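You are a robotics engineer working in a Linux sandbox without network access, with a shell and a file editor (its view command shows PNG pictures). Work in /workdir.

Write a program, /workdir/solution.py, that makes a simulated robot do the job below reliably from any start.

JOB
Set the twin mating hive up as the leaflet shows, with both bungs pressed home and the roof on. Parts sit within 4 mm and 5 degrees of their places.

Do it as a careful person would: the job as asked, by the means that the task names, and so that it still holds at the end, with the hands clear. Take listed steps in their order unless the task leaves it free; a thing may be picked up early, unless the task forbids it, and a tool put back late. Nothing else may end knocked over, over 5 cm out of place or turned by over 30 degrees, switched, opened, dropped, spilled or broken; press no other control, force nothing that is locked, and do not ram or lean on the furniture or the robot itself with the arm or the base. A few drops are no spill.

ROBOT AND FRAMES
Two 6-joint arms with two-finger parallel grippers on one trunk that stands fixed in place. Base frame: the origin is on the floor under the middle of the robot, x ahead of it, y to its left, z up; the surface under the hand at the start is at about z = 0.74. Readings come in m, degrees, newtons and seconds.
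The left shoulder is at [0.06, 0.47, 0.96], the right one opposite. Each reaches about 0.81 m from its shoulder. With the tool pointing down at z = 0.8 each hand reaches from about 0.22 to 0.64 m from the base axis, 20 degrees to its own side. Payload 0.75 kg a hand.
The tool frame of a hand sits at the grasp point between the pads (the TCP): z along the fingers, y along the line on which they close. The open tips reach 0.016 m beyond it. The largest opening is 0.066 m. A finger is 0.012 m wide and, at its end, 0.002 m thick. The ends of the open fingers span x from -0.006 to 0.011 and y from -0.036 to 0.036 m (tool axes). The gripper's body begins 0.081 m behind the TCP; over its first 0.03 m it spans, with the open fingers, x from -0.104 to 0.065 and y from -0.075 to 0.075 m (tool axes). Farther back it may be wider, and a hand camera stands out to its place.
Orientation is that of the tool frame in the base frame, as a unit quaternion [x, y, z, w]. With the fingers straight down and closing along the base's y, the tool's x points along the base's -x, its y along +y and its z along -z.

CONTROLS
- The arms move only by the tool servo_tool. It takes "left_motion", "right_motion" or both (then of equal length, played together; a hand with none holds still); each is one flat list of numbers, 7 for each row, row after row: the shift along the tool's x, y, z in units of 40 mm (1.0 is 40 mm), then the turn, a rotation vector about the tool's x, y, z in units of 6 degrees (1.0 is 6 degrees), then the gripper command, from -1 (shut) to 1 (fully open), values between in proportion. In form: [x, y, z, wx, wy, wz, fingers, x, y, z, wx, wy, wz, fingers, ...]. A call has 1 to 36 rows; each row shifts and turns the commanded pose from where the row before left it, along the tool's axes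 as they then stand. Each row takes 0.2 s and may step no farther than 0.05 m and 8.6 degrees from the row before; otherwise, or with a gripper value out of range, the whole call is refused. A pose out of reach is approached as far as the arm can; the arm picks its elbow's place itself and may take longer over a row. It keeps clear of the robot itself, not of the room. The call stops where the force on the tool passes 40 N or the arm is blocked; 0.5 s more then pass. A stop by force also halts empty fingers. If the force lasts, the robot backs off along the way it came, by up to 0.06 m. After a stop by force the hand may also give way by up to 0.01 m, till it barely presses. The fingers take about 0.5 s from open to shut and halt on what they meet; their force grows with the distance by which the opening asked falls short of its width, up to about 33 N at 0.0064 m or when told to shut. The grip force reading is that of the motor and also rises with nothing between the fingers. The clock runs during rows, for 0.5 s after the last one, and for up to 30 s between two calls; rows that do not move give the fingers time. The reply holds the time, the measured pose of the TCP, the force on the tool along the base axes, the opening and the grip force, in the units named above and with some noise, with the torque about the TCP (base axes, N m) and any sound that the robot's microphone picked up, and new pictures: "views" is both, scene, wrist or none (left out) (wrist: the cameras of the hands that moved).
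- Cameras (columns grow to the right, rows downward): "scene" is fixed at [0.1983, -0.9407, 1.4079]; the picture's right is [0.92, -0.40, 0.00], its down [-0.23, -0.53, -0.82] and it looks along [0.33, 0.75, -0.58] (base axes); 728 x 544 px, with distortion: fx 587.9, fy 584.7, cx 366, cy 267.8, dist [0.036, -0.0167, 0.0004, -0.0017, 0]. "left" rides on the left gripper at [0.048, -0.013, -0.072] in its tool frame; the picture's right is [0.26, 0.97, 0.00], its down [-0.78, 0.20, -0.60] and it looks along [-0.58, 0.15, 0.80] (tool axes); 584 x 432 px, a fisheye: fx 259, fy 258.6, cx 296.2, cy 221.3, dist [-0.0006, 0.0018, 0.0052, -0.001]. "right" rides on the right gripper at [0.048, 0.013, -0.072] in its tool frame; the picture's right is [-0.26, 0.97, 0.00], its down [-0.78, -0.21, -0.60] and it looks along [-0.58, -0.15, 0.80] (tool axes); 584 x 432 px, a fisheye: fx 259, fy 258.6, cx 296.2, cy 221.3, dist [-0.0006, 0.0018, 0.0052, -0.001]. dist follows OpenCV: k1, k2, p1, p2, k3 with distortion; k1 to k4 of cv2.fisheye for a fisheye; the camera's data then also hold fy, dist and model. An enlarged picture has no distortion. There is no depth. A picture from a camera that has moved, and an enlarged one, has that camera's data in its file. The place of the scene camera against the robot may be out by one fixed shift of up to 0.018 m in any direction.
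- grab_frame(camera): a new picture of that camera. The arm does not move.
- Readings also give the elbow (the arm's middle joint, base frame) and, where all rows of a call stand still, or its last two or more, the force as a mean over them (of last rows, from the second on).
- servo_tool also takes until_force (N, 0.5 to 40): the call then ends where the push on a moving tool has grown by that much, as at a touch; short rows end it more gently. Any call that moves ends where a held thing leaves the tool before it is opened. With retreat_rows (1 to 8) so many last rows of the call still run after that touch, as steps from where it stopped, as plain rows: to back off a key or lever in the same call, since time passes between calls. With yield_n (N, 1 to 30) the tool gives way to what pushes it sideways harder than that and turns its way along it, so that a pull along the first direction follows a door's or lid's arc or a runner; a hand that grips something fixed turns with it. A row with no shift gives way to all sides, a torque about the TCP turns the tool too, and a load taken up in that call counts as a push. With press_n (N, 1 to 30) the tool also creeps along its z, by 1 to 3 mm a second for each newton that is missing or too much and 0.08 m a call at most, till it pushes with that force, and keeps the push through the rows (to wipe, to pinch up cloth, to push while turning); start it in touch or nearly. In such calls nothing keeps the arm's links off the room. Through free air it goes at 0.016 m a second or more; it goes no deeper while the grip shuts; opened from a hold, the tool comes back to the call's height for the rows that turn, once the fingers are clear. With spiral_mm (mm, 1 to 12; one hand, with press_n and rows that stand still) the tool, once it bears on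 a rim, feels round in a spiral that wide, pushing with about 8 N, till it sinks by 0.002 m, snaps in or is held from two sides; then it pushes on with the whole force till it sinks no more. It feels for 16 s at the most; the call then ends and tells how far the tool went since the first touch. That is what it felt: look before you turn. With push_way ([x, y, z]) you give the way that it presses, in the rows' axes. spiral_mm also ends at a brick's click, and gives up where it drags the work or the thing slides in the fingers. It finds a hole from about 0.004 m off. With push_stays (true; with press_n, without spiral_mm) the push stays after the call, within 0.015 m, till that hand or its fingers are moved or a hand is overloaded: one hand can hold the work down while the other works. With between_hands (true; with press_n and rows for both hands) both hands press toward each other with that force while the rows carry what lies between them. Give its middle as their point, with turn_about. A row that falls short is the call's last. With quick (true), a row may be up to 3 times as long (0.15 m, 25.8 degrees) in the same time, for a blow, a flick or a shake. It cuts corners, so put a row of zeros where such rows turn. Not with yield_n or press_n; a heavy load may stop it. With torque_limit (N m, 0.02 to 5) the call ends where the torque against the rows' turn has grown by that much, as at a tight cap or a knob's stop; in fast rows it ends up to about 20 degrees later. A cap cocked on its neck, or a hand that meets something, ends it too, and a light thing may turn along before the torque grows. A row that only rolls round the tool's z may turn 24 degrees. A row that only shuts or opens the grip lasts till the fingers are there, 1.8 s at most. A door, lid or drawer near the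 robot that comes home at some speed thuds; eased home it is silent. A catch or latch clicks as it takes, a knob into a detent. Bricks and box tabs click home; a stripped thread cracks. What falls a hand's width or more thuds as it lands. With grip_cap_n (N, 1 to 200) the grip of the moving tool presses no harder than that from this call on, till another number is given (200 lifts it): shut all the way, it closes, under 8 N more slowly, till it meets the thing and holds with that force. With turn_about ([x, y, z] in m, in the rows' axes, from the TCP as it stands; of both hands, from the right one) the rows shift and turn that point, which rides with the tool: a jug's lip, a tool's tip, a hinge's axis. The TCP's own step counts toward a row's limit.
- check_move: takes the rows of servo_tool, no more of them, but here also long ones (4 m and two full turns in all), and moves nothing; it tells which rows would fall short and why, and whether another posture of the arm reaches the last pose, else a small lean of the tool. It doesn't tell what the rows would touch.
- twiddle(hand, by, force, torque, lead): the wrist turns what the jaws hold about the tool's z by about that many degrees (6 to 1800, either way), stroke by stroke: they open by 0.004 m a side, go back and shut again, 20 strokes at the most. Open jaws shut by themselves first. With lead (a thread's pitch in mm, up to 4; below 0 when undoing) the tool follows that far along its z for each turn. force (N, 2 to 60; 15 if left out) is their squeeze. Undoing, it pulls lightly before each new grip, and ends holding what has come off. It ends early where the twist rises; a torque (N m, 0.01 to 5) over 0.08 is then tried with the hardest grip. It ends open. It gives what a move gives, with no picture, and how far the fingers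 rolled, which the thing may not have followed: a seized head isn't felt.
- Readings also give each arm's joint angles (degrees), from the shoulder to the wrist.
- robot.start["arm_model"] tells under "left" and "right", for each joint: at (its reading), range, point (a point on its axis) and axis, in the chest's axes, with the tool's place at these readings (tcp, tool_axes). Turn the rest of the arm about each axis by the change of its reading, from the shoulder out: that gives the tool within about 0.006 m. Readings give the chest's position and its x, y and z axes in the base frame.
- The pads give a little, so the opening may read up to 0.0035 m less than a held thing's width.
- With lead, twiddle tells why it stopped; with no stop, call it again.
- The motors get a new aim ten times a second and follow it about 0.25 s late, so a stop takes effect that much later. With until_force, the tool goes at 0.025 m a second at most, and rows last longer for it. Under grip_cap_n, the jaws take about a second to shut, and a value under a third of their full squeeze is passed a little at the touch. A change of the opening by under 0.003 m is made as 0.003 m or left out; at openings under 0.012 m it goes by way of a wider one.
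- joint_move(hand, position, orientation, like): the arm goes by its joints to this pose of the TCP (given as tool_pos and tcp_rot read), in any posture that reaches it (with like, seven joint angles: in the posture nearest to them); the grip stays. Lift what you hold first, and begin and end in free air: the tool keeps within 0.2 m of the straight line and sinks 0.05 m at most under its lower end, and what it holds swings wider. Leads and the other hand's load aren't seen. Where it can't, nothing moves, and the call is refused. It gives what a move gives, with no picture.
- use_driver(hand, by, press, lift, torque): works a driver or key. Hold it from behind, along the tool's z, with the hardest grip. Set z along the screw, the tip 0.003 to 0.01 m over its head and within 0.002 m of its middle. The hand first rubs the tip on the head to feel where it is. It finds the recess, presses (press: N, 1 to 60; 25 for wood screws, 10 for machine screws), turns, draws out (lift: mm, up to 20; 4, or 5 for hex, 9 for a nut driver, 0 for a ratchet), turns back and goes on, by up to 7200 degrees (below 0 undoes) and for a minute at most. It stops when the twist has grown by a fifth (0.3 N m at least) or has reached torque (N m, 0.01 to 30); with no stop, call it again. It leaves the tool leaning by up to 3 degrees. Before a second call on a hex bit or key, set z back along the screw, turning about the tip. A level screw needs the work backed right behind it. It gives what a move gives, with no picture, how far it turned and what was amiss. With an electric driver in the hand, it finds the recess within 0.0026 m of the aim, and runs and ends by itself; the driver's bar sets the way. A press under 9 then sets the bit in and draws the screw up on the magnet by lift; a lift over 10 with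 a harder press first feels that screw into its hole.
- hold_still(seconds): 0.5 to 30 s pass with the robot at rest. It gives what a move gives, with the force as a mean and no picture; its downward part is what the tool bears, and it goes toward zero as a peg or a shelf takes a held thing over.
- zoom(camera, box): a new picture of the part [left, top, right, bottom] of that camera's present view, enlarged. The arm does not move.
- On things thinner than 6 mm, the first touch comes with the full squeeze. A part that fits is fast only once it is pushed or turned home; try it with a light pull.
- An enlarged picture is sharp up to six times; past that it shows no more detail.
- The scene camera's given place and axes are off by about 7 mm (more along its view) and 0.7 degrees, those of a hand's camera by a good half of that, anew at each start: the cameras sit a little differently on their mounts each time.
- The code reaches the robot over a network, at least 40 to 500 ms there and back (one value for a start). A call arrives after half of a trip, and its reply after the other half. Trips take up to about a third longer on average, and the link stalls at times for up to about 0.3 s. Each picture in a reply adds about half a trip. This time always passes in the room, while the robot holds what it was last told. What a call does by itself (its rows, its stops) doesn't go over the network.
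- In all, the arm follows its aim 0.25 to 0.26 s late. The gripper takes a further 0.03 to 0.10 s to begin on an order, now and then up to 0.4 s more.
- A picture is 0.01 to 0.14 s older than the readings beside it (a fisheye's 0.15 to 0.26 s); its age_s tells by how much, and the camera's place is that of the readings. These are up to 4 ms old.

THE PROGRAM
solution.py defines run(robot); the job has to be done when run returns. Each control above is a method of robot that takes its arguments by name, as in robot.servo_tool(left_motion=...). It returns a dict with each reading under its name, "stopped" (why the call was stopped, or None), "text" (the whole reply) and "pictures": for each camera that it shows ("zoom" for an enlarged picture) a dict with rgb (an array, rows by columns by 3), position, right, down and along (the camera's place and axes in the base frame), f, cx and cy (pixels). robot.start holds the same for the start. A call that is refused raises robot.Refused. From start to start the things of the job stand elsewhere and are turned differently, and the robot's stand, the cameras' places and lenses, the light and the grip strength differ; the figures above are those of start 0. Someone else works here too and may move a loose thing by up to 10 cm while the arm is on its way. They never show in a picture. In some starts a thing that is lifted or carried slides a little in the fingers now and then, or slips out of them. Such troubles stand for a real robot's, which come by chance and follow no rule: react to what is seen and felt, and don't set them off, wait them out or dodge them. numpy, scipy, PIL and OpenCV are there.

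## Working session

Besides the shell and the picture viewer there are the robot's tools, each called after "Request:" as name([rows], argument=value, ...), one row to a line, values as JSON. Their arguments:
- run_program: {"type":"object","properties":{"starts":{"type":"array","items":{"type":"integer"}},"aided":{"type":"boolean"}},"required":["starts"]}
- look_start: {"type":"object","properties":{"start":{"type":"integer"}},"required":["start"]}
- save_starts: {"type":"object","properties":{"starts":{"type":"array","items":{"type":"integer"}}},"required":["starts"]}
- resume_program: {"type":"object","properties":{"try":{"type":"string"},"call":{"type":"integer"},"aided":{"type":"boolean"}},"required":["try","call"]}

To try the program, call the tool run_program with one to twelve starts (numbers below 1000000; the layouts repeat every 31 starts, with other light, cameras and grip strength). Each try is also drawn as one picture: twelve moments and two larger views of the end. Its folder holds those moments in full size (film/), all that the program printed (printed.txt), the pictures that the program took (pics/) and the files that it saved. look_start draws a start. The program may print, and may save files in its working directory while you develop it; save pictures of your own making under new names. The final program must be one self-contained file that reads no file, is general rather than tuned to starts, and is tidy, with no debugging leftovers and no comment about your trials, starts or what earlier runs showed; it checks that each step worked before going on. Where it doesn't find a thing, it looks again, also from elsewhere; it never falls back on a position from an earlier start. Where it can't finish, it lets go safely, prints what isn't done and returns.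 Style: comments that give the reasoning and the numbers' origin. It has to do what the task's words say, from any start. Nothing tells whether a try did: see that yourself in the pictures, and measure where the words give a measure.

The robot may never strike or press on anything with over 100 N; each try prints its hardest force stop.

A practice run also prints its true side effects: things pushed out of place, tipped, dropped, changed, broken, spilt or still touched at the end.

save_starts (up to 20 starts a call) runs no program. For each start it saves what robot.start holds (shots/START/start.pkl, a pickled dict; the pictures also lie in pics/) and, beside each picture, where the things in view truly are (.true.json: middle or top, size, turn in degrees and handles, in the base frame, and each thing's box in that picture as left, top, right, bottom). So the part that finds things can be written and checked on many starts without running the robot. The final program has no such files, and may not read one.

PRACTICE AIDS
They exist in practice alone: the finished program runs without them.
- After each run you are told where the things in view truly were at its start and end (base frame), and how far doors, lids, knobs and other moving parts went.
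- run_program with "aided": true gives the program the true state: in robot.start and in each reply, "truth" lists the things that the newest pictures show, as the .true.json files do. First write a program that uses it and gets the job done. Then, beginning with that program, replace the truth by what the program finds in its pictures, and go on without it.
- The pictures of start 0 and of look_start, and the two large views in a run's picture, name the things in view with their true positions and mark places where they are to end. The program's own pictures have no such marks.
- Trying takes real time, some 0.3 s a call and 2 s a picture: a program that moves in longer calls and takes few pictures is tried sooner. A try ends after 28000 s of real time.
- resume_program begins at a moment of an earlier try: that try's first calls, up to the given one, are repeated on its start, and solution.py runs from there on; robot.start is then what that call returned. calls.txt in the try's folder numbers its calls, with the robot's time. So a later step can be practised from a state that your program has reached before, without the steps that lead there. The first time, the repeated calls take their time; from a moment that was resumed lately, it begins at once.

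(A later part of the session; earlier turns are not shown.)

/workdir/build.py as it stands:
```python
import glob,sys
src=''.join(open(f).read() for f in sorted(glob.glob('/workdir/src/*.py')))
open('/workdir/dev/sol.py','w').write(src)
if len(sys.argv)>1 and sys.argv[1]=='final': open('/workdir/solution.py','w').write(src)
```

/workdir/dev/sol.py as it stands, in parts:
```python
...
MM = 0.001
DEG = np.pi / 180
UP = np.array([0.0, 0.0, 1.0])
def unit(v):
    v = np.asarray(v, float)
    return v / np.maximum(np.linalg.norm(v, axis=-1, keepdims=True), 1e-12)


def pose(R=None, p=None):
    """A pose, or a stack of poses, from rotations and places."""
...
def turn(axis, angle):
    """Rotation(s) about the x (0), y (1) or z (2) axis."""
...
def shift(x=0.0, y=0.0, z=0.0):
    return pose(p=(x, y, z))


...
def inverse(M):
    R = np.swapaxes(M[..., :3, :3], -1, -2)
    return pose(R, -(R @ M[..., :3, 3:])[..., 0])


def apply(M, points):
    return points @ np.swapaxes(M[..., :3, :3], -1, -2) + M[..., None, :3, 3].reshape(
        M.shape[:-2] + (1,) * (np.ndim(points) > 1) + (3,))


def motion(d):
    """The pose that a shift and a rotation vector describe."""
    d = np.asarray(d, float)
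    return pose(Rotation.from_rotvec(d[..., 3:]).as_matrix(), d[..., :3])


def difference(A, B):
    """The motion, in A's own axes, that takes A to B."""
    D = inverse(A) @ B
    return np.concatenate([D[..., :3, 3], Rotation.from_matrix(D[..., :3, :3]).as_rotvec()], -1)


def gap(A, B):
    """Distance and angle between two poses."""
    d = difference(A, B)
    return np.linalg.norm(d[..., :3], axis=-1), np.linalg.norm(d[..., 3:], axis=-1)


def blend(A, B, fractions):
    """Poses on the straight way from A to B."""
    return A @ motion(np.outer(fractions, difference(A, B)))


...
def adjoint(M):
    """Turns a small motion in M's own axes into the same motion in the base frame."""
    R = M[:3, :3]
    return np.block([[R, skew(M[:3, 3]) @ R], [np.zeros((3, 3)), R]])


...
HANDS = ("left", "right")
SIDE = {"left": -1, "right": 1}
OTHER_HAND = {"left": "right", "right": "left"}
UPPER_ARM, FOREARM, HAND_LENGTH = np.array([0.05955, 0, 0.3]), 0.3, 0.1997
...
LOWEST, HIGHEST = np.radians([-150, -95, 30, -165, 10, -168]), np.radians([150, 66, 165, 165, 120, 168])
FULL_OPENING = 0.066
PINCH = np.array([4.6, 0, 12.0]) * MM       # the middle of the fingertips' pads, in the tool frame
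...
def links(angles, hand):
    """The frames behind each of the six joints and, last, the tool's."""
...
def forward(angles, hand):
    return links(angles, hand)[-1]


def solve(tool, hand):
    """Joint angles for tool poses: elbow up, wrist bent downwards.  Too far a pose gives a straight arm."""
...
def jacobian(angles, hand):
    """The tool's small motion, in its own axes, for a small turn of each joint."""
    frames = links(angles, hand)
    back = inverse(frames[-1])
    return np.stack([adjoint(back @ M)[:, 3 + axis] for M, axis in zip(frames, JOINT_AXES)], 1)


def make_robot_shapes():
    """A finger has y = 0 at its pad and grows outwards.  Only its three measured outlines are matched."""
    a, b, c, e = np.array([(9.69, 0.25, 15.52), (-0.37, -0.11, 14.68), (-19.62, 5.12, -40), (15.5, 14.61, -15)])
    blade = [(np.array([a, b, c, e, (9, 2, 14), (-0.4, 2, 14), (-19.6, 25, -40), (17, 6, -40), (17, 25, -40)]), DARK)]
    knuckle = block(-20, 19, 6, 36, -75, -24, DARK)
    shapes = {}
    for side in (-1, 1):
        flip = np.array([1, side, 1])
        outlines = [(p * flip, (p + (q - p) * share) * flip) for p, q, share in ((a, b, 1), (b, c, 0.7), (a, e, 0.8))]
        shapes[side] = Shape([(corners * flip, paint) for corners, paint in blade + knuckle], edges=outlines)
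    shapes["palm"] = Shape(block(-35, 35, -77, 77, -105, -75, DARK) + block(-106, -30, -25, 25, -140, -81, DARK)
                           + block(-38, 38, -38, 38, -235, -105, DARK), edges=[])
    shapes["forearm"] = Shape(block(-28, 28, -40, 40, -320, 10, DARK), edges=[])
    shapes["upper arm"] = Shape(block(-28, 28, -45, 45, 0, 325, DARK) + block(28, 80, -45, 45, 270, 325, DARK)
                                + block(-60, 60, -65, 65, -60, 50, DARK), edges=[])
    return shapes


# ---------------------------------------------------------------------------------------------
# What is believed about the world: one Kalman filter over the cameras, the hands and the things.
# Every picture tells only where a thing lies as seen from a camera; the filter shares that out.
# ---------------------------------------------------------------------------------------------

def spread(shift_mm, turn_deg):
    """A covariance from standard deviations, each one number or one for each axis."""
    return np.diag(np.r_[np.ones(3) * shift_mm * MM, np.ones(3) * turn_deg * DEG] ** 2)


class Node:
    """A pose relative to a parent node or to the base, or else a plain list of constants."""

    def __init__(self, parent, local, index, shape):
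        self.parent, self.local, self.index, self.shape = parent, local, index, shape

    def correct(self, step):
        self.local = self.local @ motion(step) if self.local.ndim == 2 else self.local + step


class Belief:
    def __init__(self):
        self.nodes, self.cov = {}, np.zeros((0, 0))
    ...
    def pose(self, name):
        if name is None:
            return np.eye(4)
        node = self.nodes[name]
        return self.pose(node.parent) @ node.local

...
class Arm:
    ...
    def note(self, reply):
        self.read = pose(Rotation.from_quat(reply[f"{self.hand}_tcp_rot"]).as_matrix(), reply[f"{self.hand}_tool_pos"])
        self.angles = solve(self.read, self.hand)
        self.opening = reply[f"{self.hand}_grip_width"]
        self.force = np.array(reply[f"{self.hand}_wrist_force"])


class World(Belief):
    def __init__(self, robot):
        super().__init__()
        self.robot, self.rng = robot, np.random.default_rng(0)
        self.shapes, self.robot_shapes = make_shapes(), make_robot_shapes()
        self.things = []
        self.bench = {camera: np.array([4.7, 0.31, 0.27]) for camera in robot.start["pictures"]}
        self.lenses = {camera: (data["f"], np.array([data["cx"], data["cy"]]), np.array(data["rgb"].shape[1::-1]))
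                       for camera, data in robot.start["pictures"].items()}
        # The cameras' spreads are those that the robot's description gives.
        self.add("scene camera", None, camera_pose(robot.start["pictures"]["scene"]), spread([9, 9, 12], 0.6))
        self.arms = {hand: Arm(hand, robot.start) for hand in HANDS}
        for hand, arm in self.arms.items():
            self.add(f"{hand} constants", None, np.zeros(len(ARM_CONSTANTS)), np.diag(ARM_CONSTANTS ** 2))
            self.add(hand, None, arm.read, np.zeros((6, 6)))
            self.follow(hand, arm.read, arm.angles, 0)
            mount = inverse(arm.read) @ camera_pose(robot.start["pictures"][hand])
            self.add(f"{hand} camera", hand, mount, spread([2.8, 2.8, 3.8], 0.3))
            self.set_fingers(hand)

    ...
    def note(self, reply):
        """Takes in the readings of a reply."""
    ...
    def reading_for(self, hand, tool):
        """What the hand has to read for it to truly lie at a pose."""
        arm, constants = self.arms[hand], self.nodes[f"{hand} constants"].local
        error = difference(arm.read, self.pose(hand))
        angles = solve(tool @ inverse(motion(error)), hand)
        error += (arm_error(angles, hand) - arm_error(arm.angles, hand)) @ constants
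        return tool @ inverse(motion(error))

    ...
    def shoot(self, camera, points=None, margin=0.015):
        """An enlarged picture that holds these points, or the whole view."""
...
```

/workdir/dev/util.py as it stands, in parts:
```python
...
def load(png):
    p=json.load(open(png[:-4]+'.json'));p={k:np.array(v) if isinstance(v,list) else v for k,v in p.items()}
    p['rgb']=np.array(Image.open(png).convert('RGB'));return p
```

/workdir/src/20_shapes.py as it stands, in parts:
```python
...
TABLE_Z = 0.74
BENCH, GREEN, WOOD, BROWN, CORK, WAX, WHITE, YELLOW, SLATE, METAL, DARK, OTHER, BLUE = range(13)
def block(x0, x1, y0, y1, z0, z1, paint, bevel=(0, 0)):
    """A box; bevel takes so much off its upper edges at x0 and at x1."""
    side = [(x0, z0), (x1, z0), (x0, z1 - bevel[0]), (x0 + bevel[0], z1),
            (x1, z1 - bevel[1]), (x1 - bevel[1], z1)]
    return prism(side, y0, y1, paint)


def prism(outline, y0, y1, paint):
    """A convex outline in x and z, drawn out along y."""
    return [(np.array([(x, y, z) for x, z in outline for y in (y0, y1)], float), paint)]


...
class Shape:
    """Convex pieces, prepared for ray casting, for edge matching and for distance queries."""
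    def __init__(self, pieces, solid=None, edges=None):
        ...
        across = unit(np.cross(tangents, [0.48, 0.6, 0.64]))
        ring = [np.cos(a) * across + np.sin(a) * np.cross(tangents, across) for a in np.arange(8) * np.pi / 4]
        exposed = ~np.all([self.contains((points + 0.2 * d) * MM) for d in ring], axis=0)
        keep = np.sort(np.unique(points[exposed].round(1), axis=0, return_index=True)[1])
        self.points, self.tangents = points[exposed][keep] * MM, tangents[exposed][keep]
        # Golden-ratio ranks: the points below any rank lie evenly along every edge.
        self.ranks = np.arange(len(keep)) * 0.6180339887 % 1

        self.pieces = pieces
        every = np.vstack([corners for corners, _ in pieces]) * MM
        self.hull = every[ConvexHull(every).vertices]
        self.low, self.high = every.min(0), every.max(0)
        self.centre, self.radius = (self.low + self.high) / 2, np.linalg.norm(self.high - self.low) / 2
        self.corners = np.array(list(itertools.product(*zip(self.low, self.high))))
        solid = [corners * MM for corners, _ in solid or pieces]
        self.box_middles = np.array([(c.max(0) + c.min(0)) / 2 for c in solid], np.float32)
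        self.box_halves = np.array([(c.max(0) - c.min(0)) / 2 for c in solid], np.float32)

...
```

```bash
cd /workdir; python - <<'E'
import re
p='src/20_shapes.py';s=open(p).read()
s=s.replace('''        self.pieces = pieces
        every =''','''        # Probes, some 20 mm apart along the edges, stand for the thing where it may bump into others.
        probes = [np.linspace(a, b, 2 + int(np.linalg.norm(b - a) / 20)) for a, b in np.array(spans)]
        self.probes = np.unique(np.vstack(probes).round(1), axis=0) * MM

        self.pieces = pieces
        every =''')
open(p,'w').write(s)
p='src/30_arms.py';s=open(p).read()
i=s.index('def make_robot_shapes')
s=s[:i]+'''def make_robot_shapes():
    """A finger has y = 0 at its pad and grows outwards.  Only its three measured outlines are matched."""
    a, b, c, e = np.array([(9.69, 0.25, 15.52), (-0.37, -0.11, 14.68), (-19.62, 5.12, -40), (15.5, 14.61, -15)])
    blade = [(np.array([a, b, c, e, (9, 2, 14), (-0.4, 2, 14), (-19.6, 25, -40), (17, 6, -40), (17, 25, -40)]), DARK)]
    knuckle = block(-20, 19, 6, 36, -75, -24, DARK)
    steps = block(-3, 11, 0, 5, 7, 15.5, DARK) + block(-7, 13, 0, 9, -3, 7, DARK) + block(-14, 17, 0, 18, -24, -3, DARK)
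    shapes = {}
    for side in (-1, 1):
        flip = np.array([1, side, 1])
        outlines = [(p * flip, (p + (q - p) * share) * flip) for p, q, share in ((a, b, 1), (b, c, 0.7), (a, e, 0.8))]
        shapes[side] = Shape(*([(corners * flip, paint) for corners, paint in part + knuckle] for part in (blade, steps)),
                             edges=outlines)
    shapes["palm"] = Shape(block(-35, 35, -77, 77, -105, -75, DARK) + block(-106, -30, -25, 25, -140, -81, DARK)
                           + block(-38, 38, -38, 38, -235, -105, DARK), edges=[])
    shapes["camera"] = Shape(prism([(40, -70), (56, -66), (68, -82), (60, -100), (35, -100)], -28, 28, DARK), edges=[])
    shapes["forearm"] = Shape(block(-28, 28, -40, 40, -320, 10, DARK), edges=[])
    shapes["upper arm"] = Shape(block(-28, 28, -45, 45, 0, 325, DARK) + block(28, 80, -45, 45, 270, 325, DARK)
                                + block(-60, 60, -65, 65, -60, 50, DARK), edges=[])
    return shapes


def strain(angles, hand):
    """How awkward postures are: 0 well inside the joints' ranges, some units near their ends, infinite beyond."""
    room = np.minimum(angles - LOWEST, HIGHEST - angles)
    cost = (np.maximum(1 - room / (18 * DEG), 0) ** 2).sum(-1) * 3
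    # The wrist keeps off the arm's own pedestal.
    reach = (UPPER_ARM[0] * np.cos(angles[..., 1]) + UPPER_ARM[2] * np.sin(angles[..., 1])
             + FOREARM * np.sin(angles[..., 1] + angles[..., 2]))
    return np.where((room > 0).all(-1) & (reach > 0.17), cost, np.inf)


FAR = 0.03      # clearance beyond this is not told apart


def clearance(frames, probes, obstacles, floor=TABLE_Z):
    """For each of a stack of poses: how far the probes stay from the bench and from the obstacles.

    Each probe has x, y, z and a margin of its own.
    """
    points = apply(frames, probes[:, :3]).astype(np.float32)
    room = np.minimum(points[..., 2] - floor, FAR)
    for shape, M in obstacles:
        local = (points - M[:3, 3].astype(np.float32)) @ M[:3, :3].astype(np.float32)
        near = ((local > shape.low - FAR) & (local < shape.high + FAR)).all(-1)
        room[near] = np.minimum(room[near], shape.distance(local[near]))
    return (room - probes[:, 3]).min(-1)
'''
s=s.replace('def strain(angles, hand):','def strain(angles):')
open(p,'w').write(s)
E
cat > src/70_motion.py <<'E'


# ---------------------------------------------------------------------------------------------
# Moving.  The joints stick: each one follows only once its command has crossed a band of friction.
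# The program keeps count of where in that band each command stands and crosses it when a joint
# has to turn round; what is left it takes out by the readings.
# ---------------------------------------------------------------------------------------------

FRICTION = np.radians([0.13, 0.5, 0.25, 0.25, 0.25, 0.25])      # half of each band, a little under its measure
SAG = np.radians([0, 0.55, 0, 0, 0, 0])                         # reading less command in the band's middle
SMALLEST_STEP = np.radians([0.03, 0.03, 0.05, 0.45, 0.45, 0.45])   # the wrist's joints move in jerks of this size
FAST, SLOW, CREEP = 0.03, 0.012, 0.004                          # metres in one row of 0.2 s
RESTING = np.radians([70, -20, 110, 0, 70, 0])                  # turned outwards, out of the scene camera's view


class Trouble(Exception):
    """A step did not go as planned."""


class Mover(World):
    def __init__(self, robot):
        super().__init__(robot)
        for arm in self.arms.values():
            arm.command, arm.slack, arm.fingers, arm.load = arm.read, np.zeros(6), 1.0, None

    # ---- room for the hands ----

    def hand_probes(self, opening):
        """The margin grows away from the fingertips, as the hand's turn is less sure than their place."""
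        parts = self.robot_shapes
        points = np.vstack([parts[side].probes + [0, side * opening / 2, 0] for side in (-1, 1)]
                           + [parts["palm"].probes, parts["camera"].probes])
        return np.c_[points, 0.03 * np.linalg.norm(points - PINCH, axis=1)]

    def load_probes(self, name, held):
        points = apply(held, self.nodes[name].shape.probes)
        return np.c_[points, np.zeros(len(points))]

    def obstacles(self, *without):
        loads = [arm.load for arm in self.arms.values()]
        return [(self.nodes[name].shape, self.pose(name)) for name in self.things if name not in (*without, *loads)]

    def hand_bodies(self, tool, opening):
        parts = self.robot_shapes
        return ([(parts[side], tool @ shift(y=side * opening / 2)) for side in (-1, 1)]
                + [(parts["palm"], tool), (parts["camera"], tool)])

    def arm_bodies(self, hand):
        arm = self.arms[hand]
        found = self.hand_bodies(self.pose(hand), arm.opening) + [(self.robot_shapes["forearm"], links(arm.angles, hand)[3])]
        return found + ([(self.nodes[arm.load].shape, self.pose(arm.load))] if arm.load else [])

    # ---- single calls ----

    def send(self, hand, commands, fingers=None, **options):
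        """Plays commanded poses; two still rows at the end let the arm come to rest before a picture."""
        arm = self.arms[hand]
        commands = np.concatenate([[arm.command], commands, [commands[-1]] * 2])
        steps = difference(commands[:-1], commands[1:]) / np.repeat([40 * MM, 6 * DEG], 3)
        fingers = np.broadcast_to(arm.fingers if fingers is None else fingers, len(steps))
        rows, arm.fingers = np.c_[steps, fingers], fingers[-1]
        for first in range(0, len(rows), 36):
            part = rows[first:first + 36]
            reply = self.robot.servo_tool(**{f"{hand}_motion": part.ravel().tolist()}, **options)
            self.note(reply)
            arm.command = commands[first + len(part)]
            short = [key for key in reply if "out of reach" in key]
            if reply["stopped"] or short:
                arm.command = forward(arm.angles - SAG + arm.slack, hand)
                raise Trouble(f"the {hand} arm stopped: {reply['stopped'] or reply[short[0]]}")
        return reply

    def play(self, hand, path, pace, afresh=False):
        """Leads the readings along a path of joint angles, starting and ending softly.

        afresh: the command's lead over the readings, as left by pressing on something, is given up.
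        """
        arm = self.arms[hand]
        path = np.vstack([arm.angles, path])
        tools = forward(path, hand)
        distances, angles = gap(tools[:-1], tools[1:])
        turning = np.maximum(angles, abs(np.diff(path, axis=0)).max(1)) / (5 * DEG * np.sqrt(pace / FAST))
        rows = np.r_[0, np.cumsum(np.maximum(distances / pace, turning) + 1e-9)]
        speeds = np.arange(1.0, np.ceil(rows[-1] + min(rows[-1], 2)) + 1)
        speeds = np.minimum(np.minimum(speeds, speeds[::-1]), 3)
        done = np.cumsum(speeds) / speeds.sum()
        wanted = np.stack([np.interp(done * rows[-1], rows, joint) for joint in path.T], 1)
        lead = solve(arm.command, hand) - arm.angles - arm.slack
        commands, before = [], arm.angles
        for share, angles in zip(done, wanted):
            arm.slack = np.clip(arm.slack + 2 * FRICTION * (angles - before) / SMALLEST_STEP, -FRICTION, FRICTION)
            commands.append(angles + arm.slack + lead - afresh * share * (lead + SAG))
            before = angles
        self.send(hand, forward(np.array(commands), hand))

    def set_opening(self, hand, opening):
        self.send(hand, [self.arms[hand].command], np.clip(2 * opening / FULL_OPENING - 1, -1, 1))

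    # ---- short, exact moves ----

    def glide(self, hand, tool, pace=SLOW, point=PINCH):
        """Takes the hand to a true pose, with a point of it going straight."""
        arm = self.arms[hand]
        goal = self.reading_for(hand, tool)
        change = solve(goal, hand) - arm.angles
        if (change + arm.angles < LOWEST - 8 * DEG).any() or (change + arm.angles > HIGHEST + 8 * DEG).any():
            raise Trouble(f"the {hand} arm cannot reach that far")
        # Wrist joints with less than a jerk to go stay put; the big joints bring the point to its place.
        change[3:][abs(change[3:]) < SMALLEST_STEP[3:]] = 0
        about = pose(p=point)
        for _ in range(2):
            angles = arm.angles + change
            slope = adjoint(inverse(about))[:3] @ jacobian(angles, hand)[:, :3]
            change[:3] += np.linalg.solve(slope, difference(forward(angles, hand) @ about, goal @ about)[:3])
        goal = forward(arm.angles + change, hand)
        count = 2 + int(gap(arm.read, goal)[0] / 0.02 + gap(arm.read, goal)[1] / (10 * DEG))
        path = solve(blend(arm.read @ about, goal @ about, np.linspace(0, 1, count)[1:]) @ inverse(about), hand)
        self.play(hand, path, pace)

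    def miss(self, hand, tool, point=PINCH):
        about = pose(p=point)
        return gap(self.pose(hand) @ about, tool @ about)

    def settle(self, hand, tool, within, pace=SLOW, point=PINCH, tries=6):
        """Glides to a pose and corrects until the point is within a distance of its place."""
        for _ in range(tries):
            distance, angle = self.miss(hand, tool, point)
            if distance < within and angle < 0.9 * DEG + within / 0.25:
                return True
            self.glide(hand, tool, pace, point)
        return self.miss(hand, tool, point)[0] < within

    # ---- long moves ----

    def ways(self, hand, start, end):
        """Joint paths between two postures, the plainest first."""
        count = 4 + int(abs(end - start).max() / (4 * DEG))
        shares = np.linspace(0, 1, count)[:, None]
        straight = start + (end - start) * shares
        # With the arm's own turn taken out, the hand can turn about one axis: a load then stays level.
        first, last = (turn(2, -angles[0]) @ forward(angles, hand)[:3, :3] for angles in (start, end))
        spin = Rotation.from_matrix(last @ first.T).as_rotvec()
        wrists = links(straight, hand)[4][:, :3, 3]
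        for lift in (0, 0.04, 0.08, 0.14):
            raised = wrists + lift * np.minimum(4 * np.minimum(shares, 1 - shares), 1) * UP
            turns = [turn(2, straight[:, 0]) @ Rotation.from_rotvec(shares * vector).as_matrix() @ first
                     for vector in (spin, spin - 2 * np.pi * unit(spin))]
            for R in turns + [forward(straight, hand)[:, :3, :3]]:
                path = solve(pose(R, raised) @ shift(z=HAND_LENGTH), hand)
                if (abs(np.diff(path, axis=0)).max() < 25 * DEG and (path > LOWEST - 8 * DEG).all()
                        and (path < HIGHEST + 8 * DEG).all()):
                    yield path
            if not lift:
                yield straight

    def route(self, hand, start, end):
        """A path that is as clear of everything as its two ends allow, or None."""
        arm = self.arms[hand]
        probes = self.hand_probes(arm.opening)
        if arm.load:
            probes = np.vstack([probes, self.load_probes(arm.load, self.nodes[arm.load].local)])
        obstacles = self.obstacles() + self.arm_bodies(OTHER_HAND[hand])
        error = inverse(arm.read) @ self.pose(hand)
        for path in self.ways(hand, start, end):
            tools = forward(path, hand) @ error
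            room = clearance(tools, probes, obstacles)
            from_ends = [np.linalg.norm(tools[:, :3, 3] - tools[i, :3, 3], axis=1) / 6 + room[i] - 3 * MM for i in (0, -1)]
            if (room > np.minimum(np.minimum(*from_ends), 0.018)).all():
                return path
        return None

    def travel(self, hand, tool):
        """Takes the hand, and what it holds, through free air to a true pose."""
        start, end = self.arms[hand].angles, solve(self.reading_for(hand, tool), hand)
        path = self.route(hand, start, end)
        # Otherwise the arm draws in and rises, swings, and reaches out again.
        for height in (0.5, 1.0):
            if path is None:
                drawn = [np.r_[angles[0], angles[1:3] + height * (RESTING - angles)[1:3], angles[3:]] for angles in (start, end)]
                legs = [self.route(hand, a, b) for a, b in itertools.pairwise([start, *drawn, end])]
                path = np.vstack(legs) if all(leg is not None for leg in legs) else None
        if path is None:
            raise Trouble(f"the {hand} arm finds no free way")
        self.play(hand, path, FAST, afresh=True)

    def rest(self, hand):
        angles = RESTING * [-SIDE[hand], 1, 1, 1, 1, 1]
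        if abs(self.arms[hand].angles - angles).max() > 12 * DEG:
            self.travel(hand, forward(angles, hand))

    def view_from(self, hand, target, distance, preferred=None):
        """A free hand pose whose camera looks at a point, near the preferred direction if there is one."""
        count, rng = 1500, self.rng
        R = (turn(2, rng.uniform(-np.pi, np.pi, count)) @ turn(0, np.pi + rng.uniform(0.1, 1.0, count))
             @ turn(2, rng.uniform(-np.pi, np.pi, count)))
        cameras = pose(R, target - distance * R[:, :, 2])
        tools = cameras @ inverse(self.nodes[f"{hand} camera"].local)
        angles = solve(tools, hand)
        cost = strain(angles) + 0.3 * abs(angles[:, [3, 5]]).sum(1) - 4 * R[:, :, 2] @ unit(-UP if preferred is None else preferred)
        best = np.argsort(cost)[:60]
        room = clearance(tools[best], self.hand_probes(self.arms[hand].opening), self.obstacles())
        best = best[(room > 0.02) & np.isfinite(cost[best])]
        return tools[best[0]] if len(best) else None
E
cat > dev/hooks.py <<'E'
"""dev: recording robot and replay"""
import pickle,time,numpy as np,cv2,os
class Recorder:
    def __init__(s,robot):
        s._r=robot;s.Refused=robot.Refused;s.start=robot.start;s.n=0;s.f=open('calls.pkl','wb');s.last=robot.start;s.truth=robot.start.get('truth')
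        s._dump(('start',{},robot.start))
    def _dump(s,rec):
        m,k,r=rec;r=dict(r)
        if r.get('pictures'):r['pictures']={c:{**p,'rgb':cv2.imencode('.png',p['rgb'],[cv2.IMWRITE_PNG_COMPRESSION,1])[1]} for c,p in r['pictures'].items()}
        pickle.dump((m,k,r),s.f);s.f.flush()
    def __getattr__(s,m):
        def call(**k):
            r=getattr(s._r,m)(**k);s.n+=1;s._dump((m,k,r));s.last=r
            if r.get('truth'):s.truth=r['truth']
            return r
        return call
def records(run):
    f=open(f'/workdir/runs/{run}/calls.pkl','rb');out=[]
    while True:
        try:out.append(pickle.load(f))
        except (EOFError,pickle.UnpicklingError):return out
def decode(r):
    r=dict(r)
    if r.get('pictures'):r['pictures']={c:{**p,'rgb':cv2.imdecode(p['rgb'],1)} for c,p in r['pictures'].items()}
    return r
class End(BaseException):pass
class Replay:
    class Refused(Exception):pass
    def __init__(s,run,stop=None):
        s.recs=records(run);s.start=s.last=decode(s.recs[0][2]);s.n=0;s.stop=stop;s.truth=s.start.get('truth')
    def __getattr__(s,m):
        def call(**k):
            if s.n+1>=len(s.recs) or s.n==s.stop:raise End('end')
            name,kk,r=s.recs[s.n+1]
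            if name!=m or kk.get('camera')!=k.get('camera'):raise End(f'diverged at {s.n+1}: {name} vs {m}')
            s.n+=1;s.last=decode(r)
            if r.get('truth'):s.truth=r['truth']
            return s.last
        return call
E
cat > solution.py <<'E'
import os;os.environ['OMP_NUM_THREADS']='1'
import sys;sys.path.insert(0,'/workdir/dev')
from sol import *
from hooks import Recorder
def run(robot):
    robot=Recorder(robot);w=Mover(robot)
    for h in HANDS:w.rest(h)
    w.shoot('scene')
    print([k for k in robot.last])
    for y in(.33,0,-.33):
        for x in(.4,.66):
            w.shoot('scene',np.array([[x+a,y+b,.74+c] for a in(-.14,.14) for b in(-.18,.18) for c in(0,.08)]))
    for h in HANDS:
        for x,y in((.42,.42),(.58,.28),(.42,.1),(.62,.05)):
            tgt=np.array([x,-y*SIDE[h],.76]);T=w.view_from(h,tgt,.38,[.6,.2*SIDE[h],-1])
            print(h,np.degrees(solve(T,h)).round(),T[:3,3].round(3))
            w.travel(h,T);print(w.miss(h,T))
            robot.zoom(camera=h,box=[126,40,466,380])
        # fine moves
        T0=w.pose(h);T0[:3,3]+=[-.03,0,0]
        for i in range(14):
            T=T0@motion(w.rng.normal(size=6)*np.repeat([.003,.7*DEG],3));e=[]
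            if i%3==0:T=shift(z=-.02)@T
            for k in range(4):
                w.glide(h,T);d,a=w.miss(h,T);e.append('%.1f/%.1f'%(d/MM,a/DEG))
            print(h,e)
        w.rest(h)
E
python build.py
```

```text
(no output)
```

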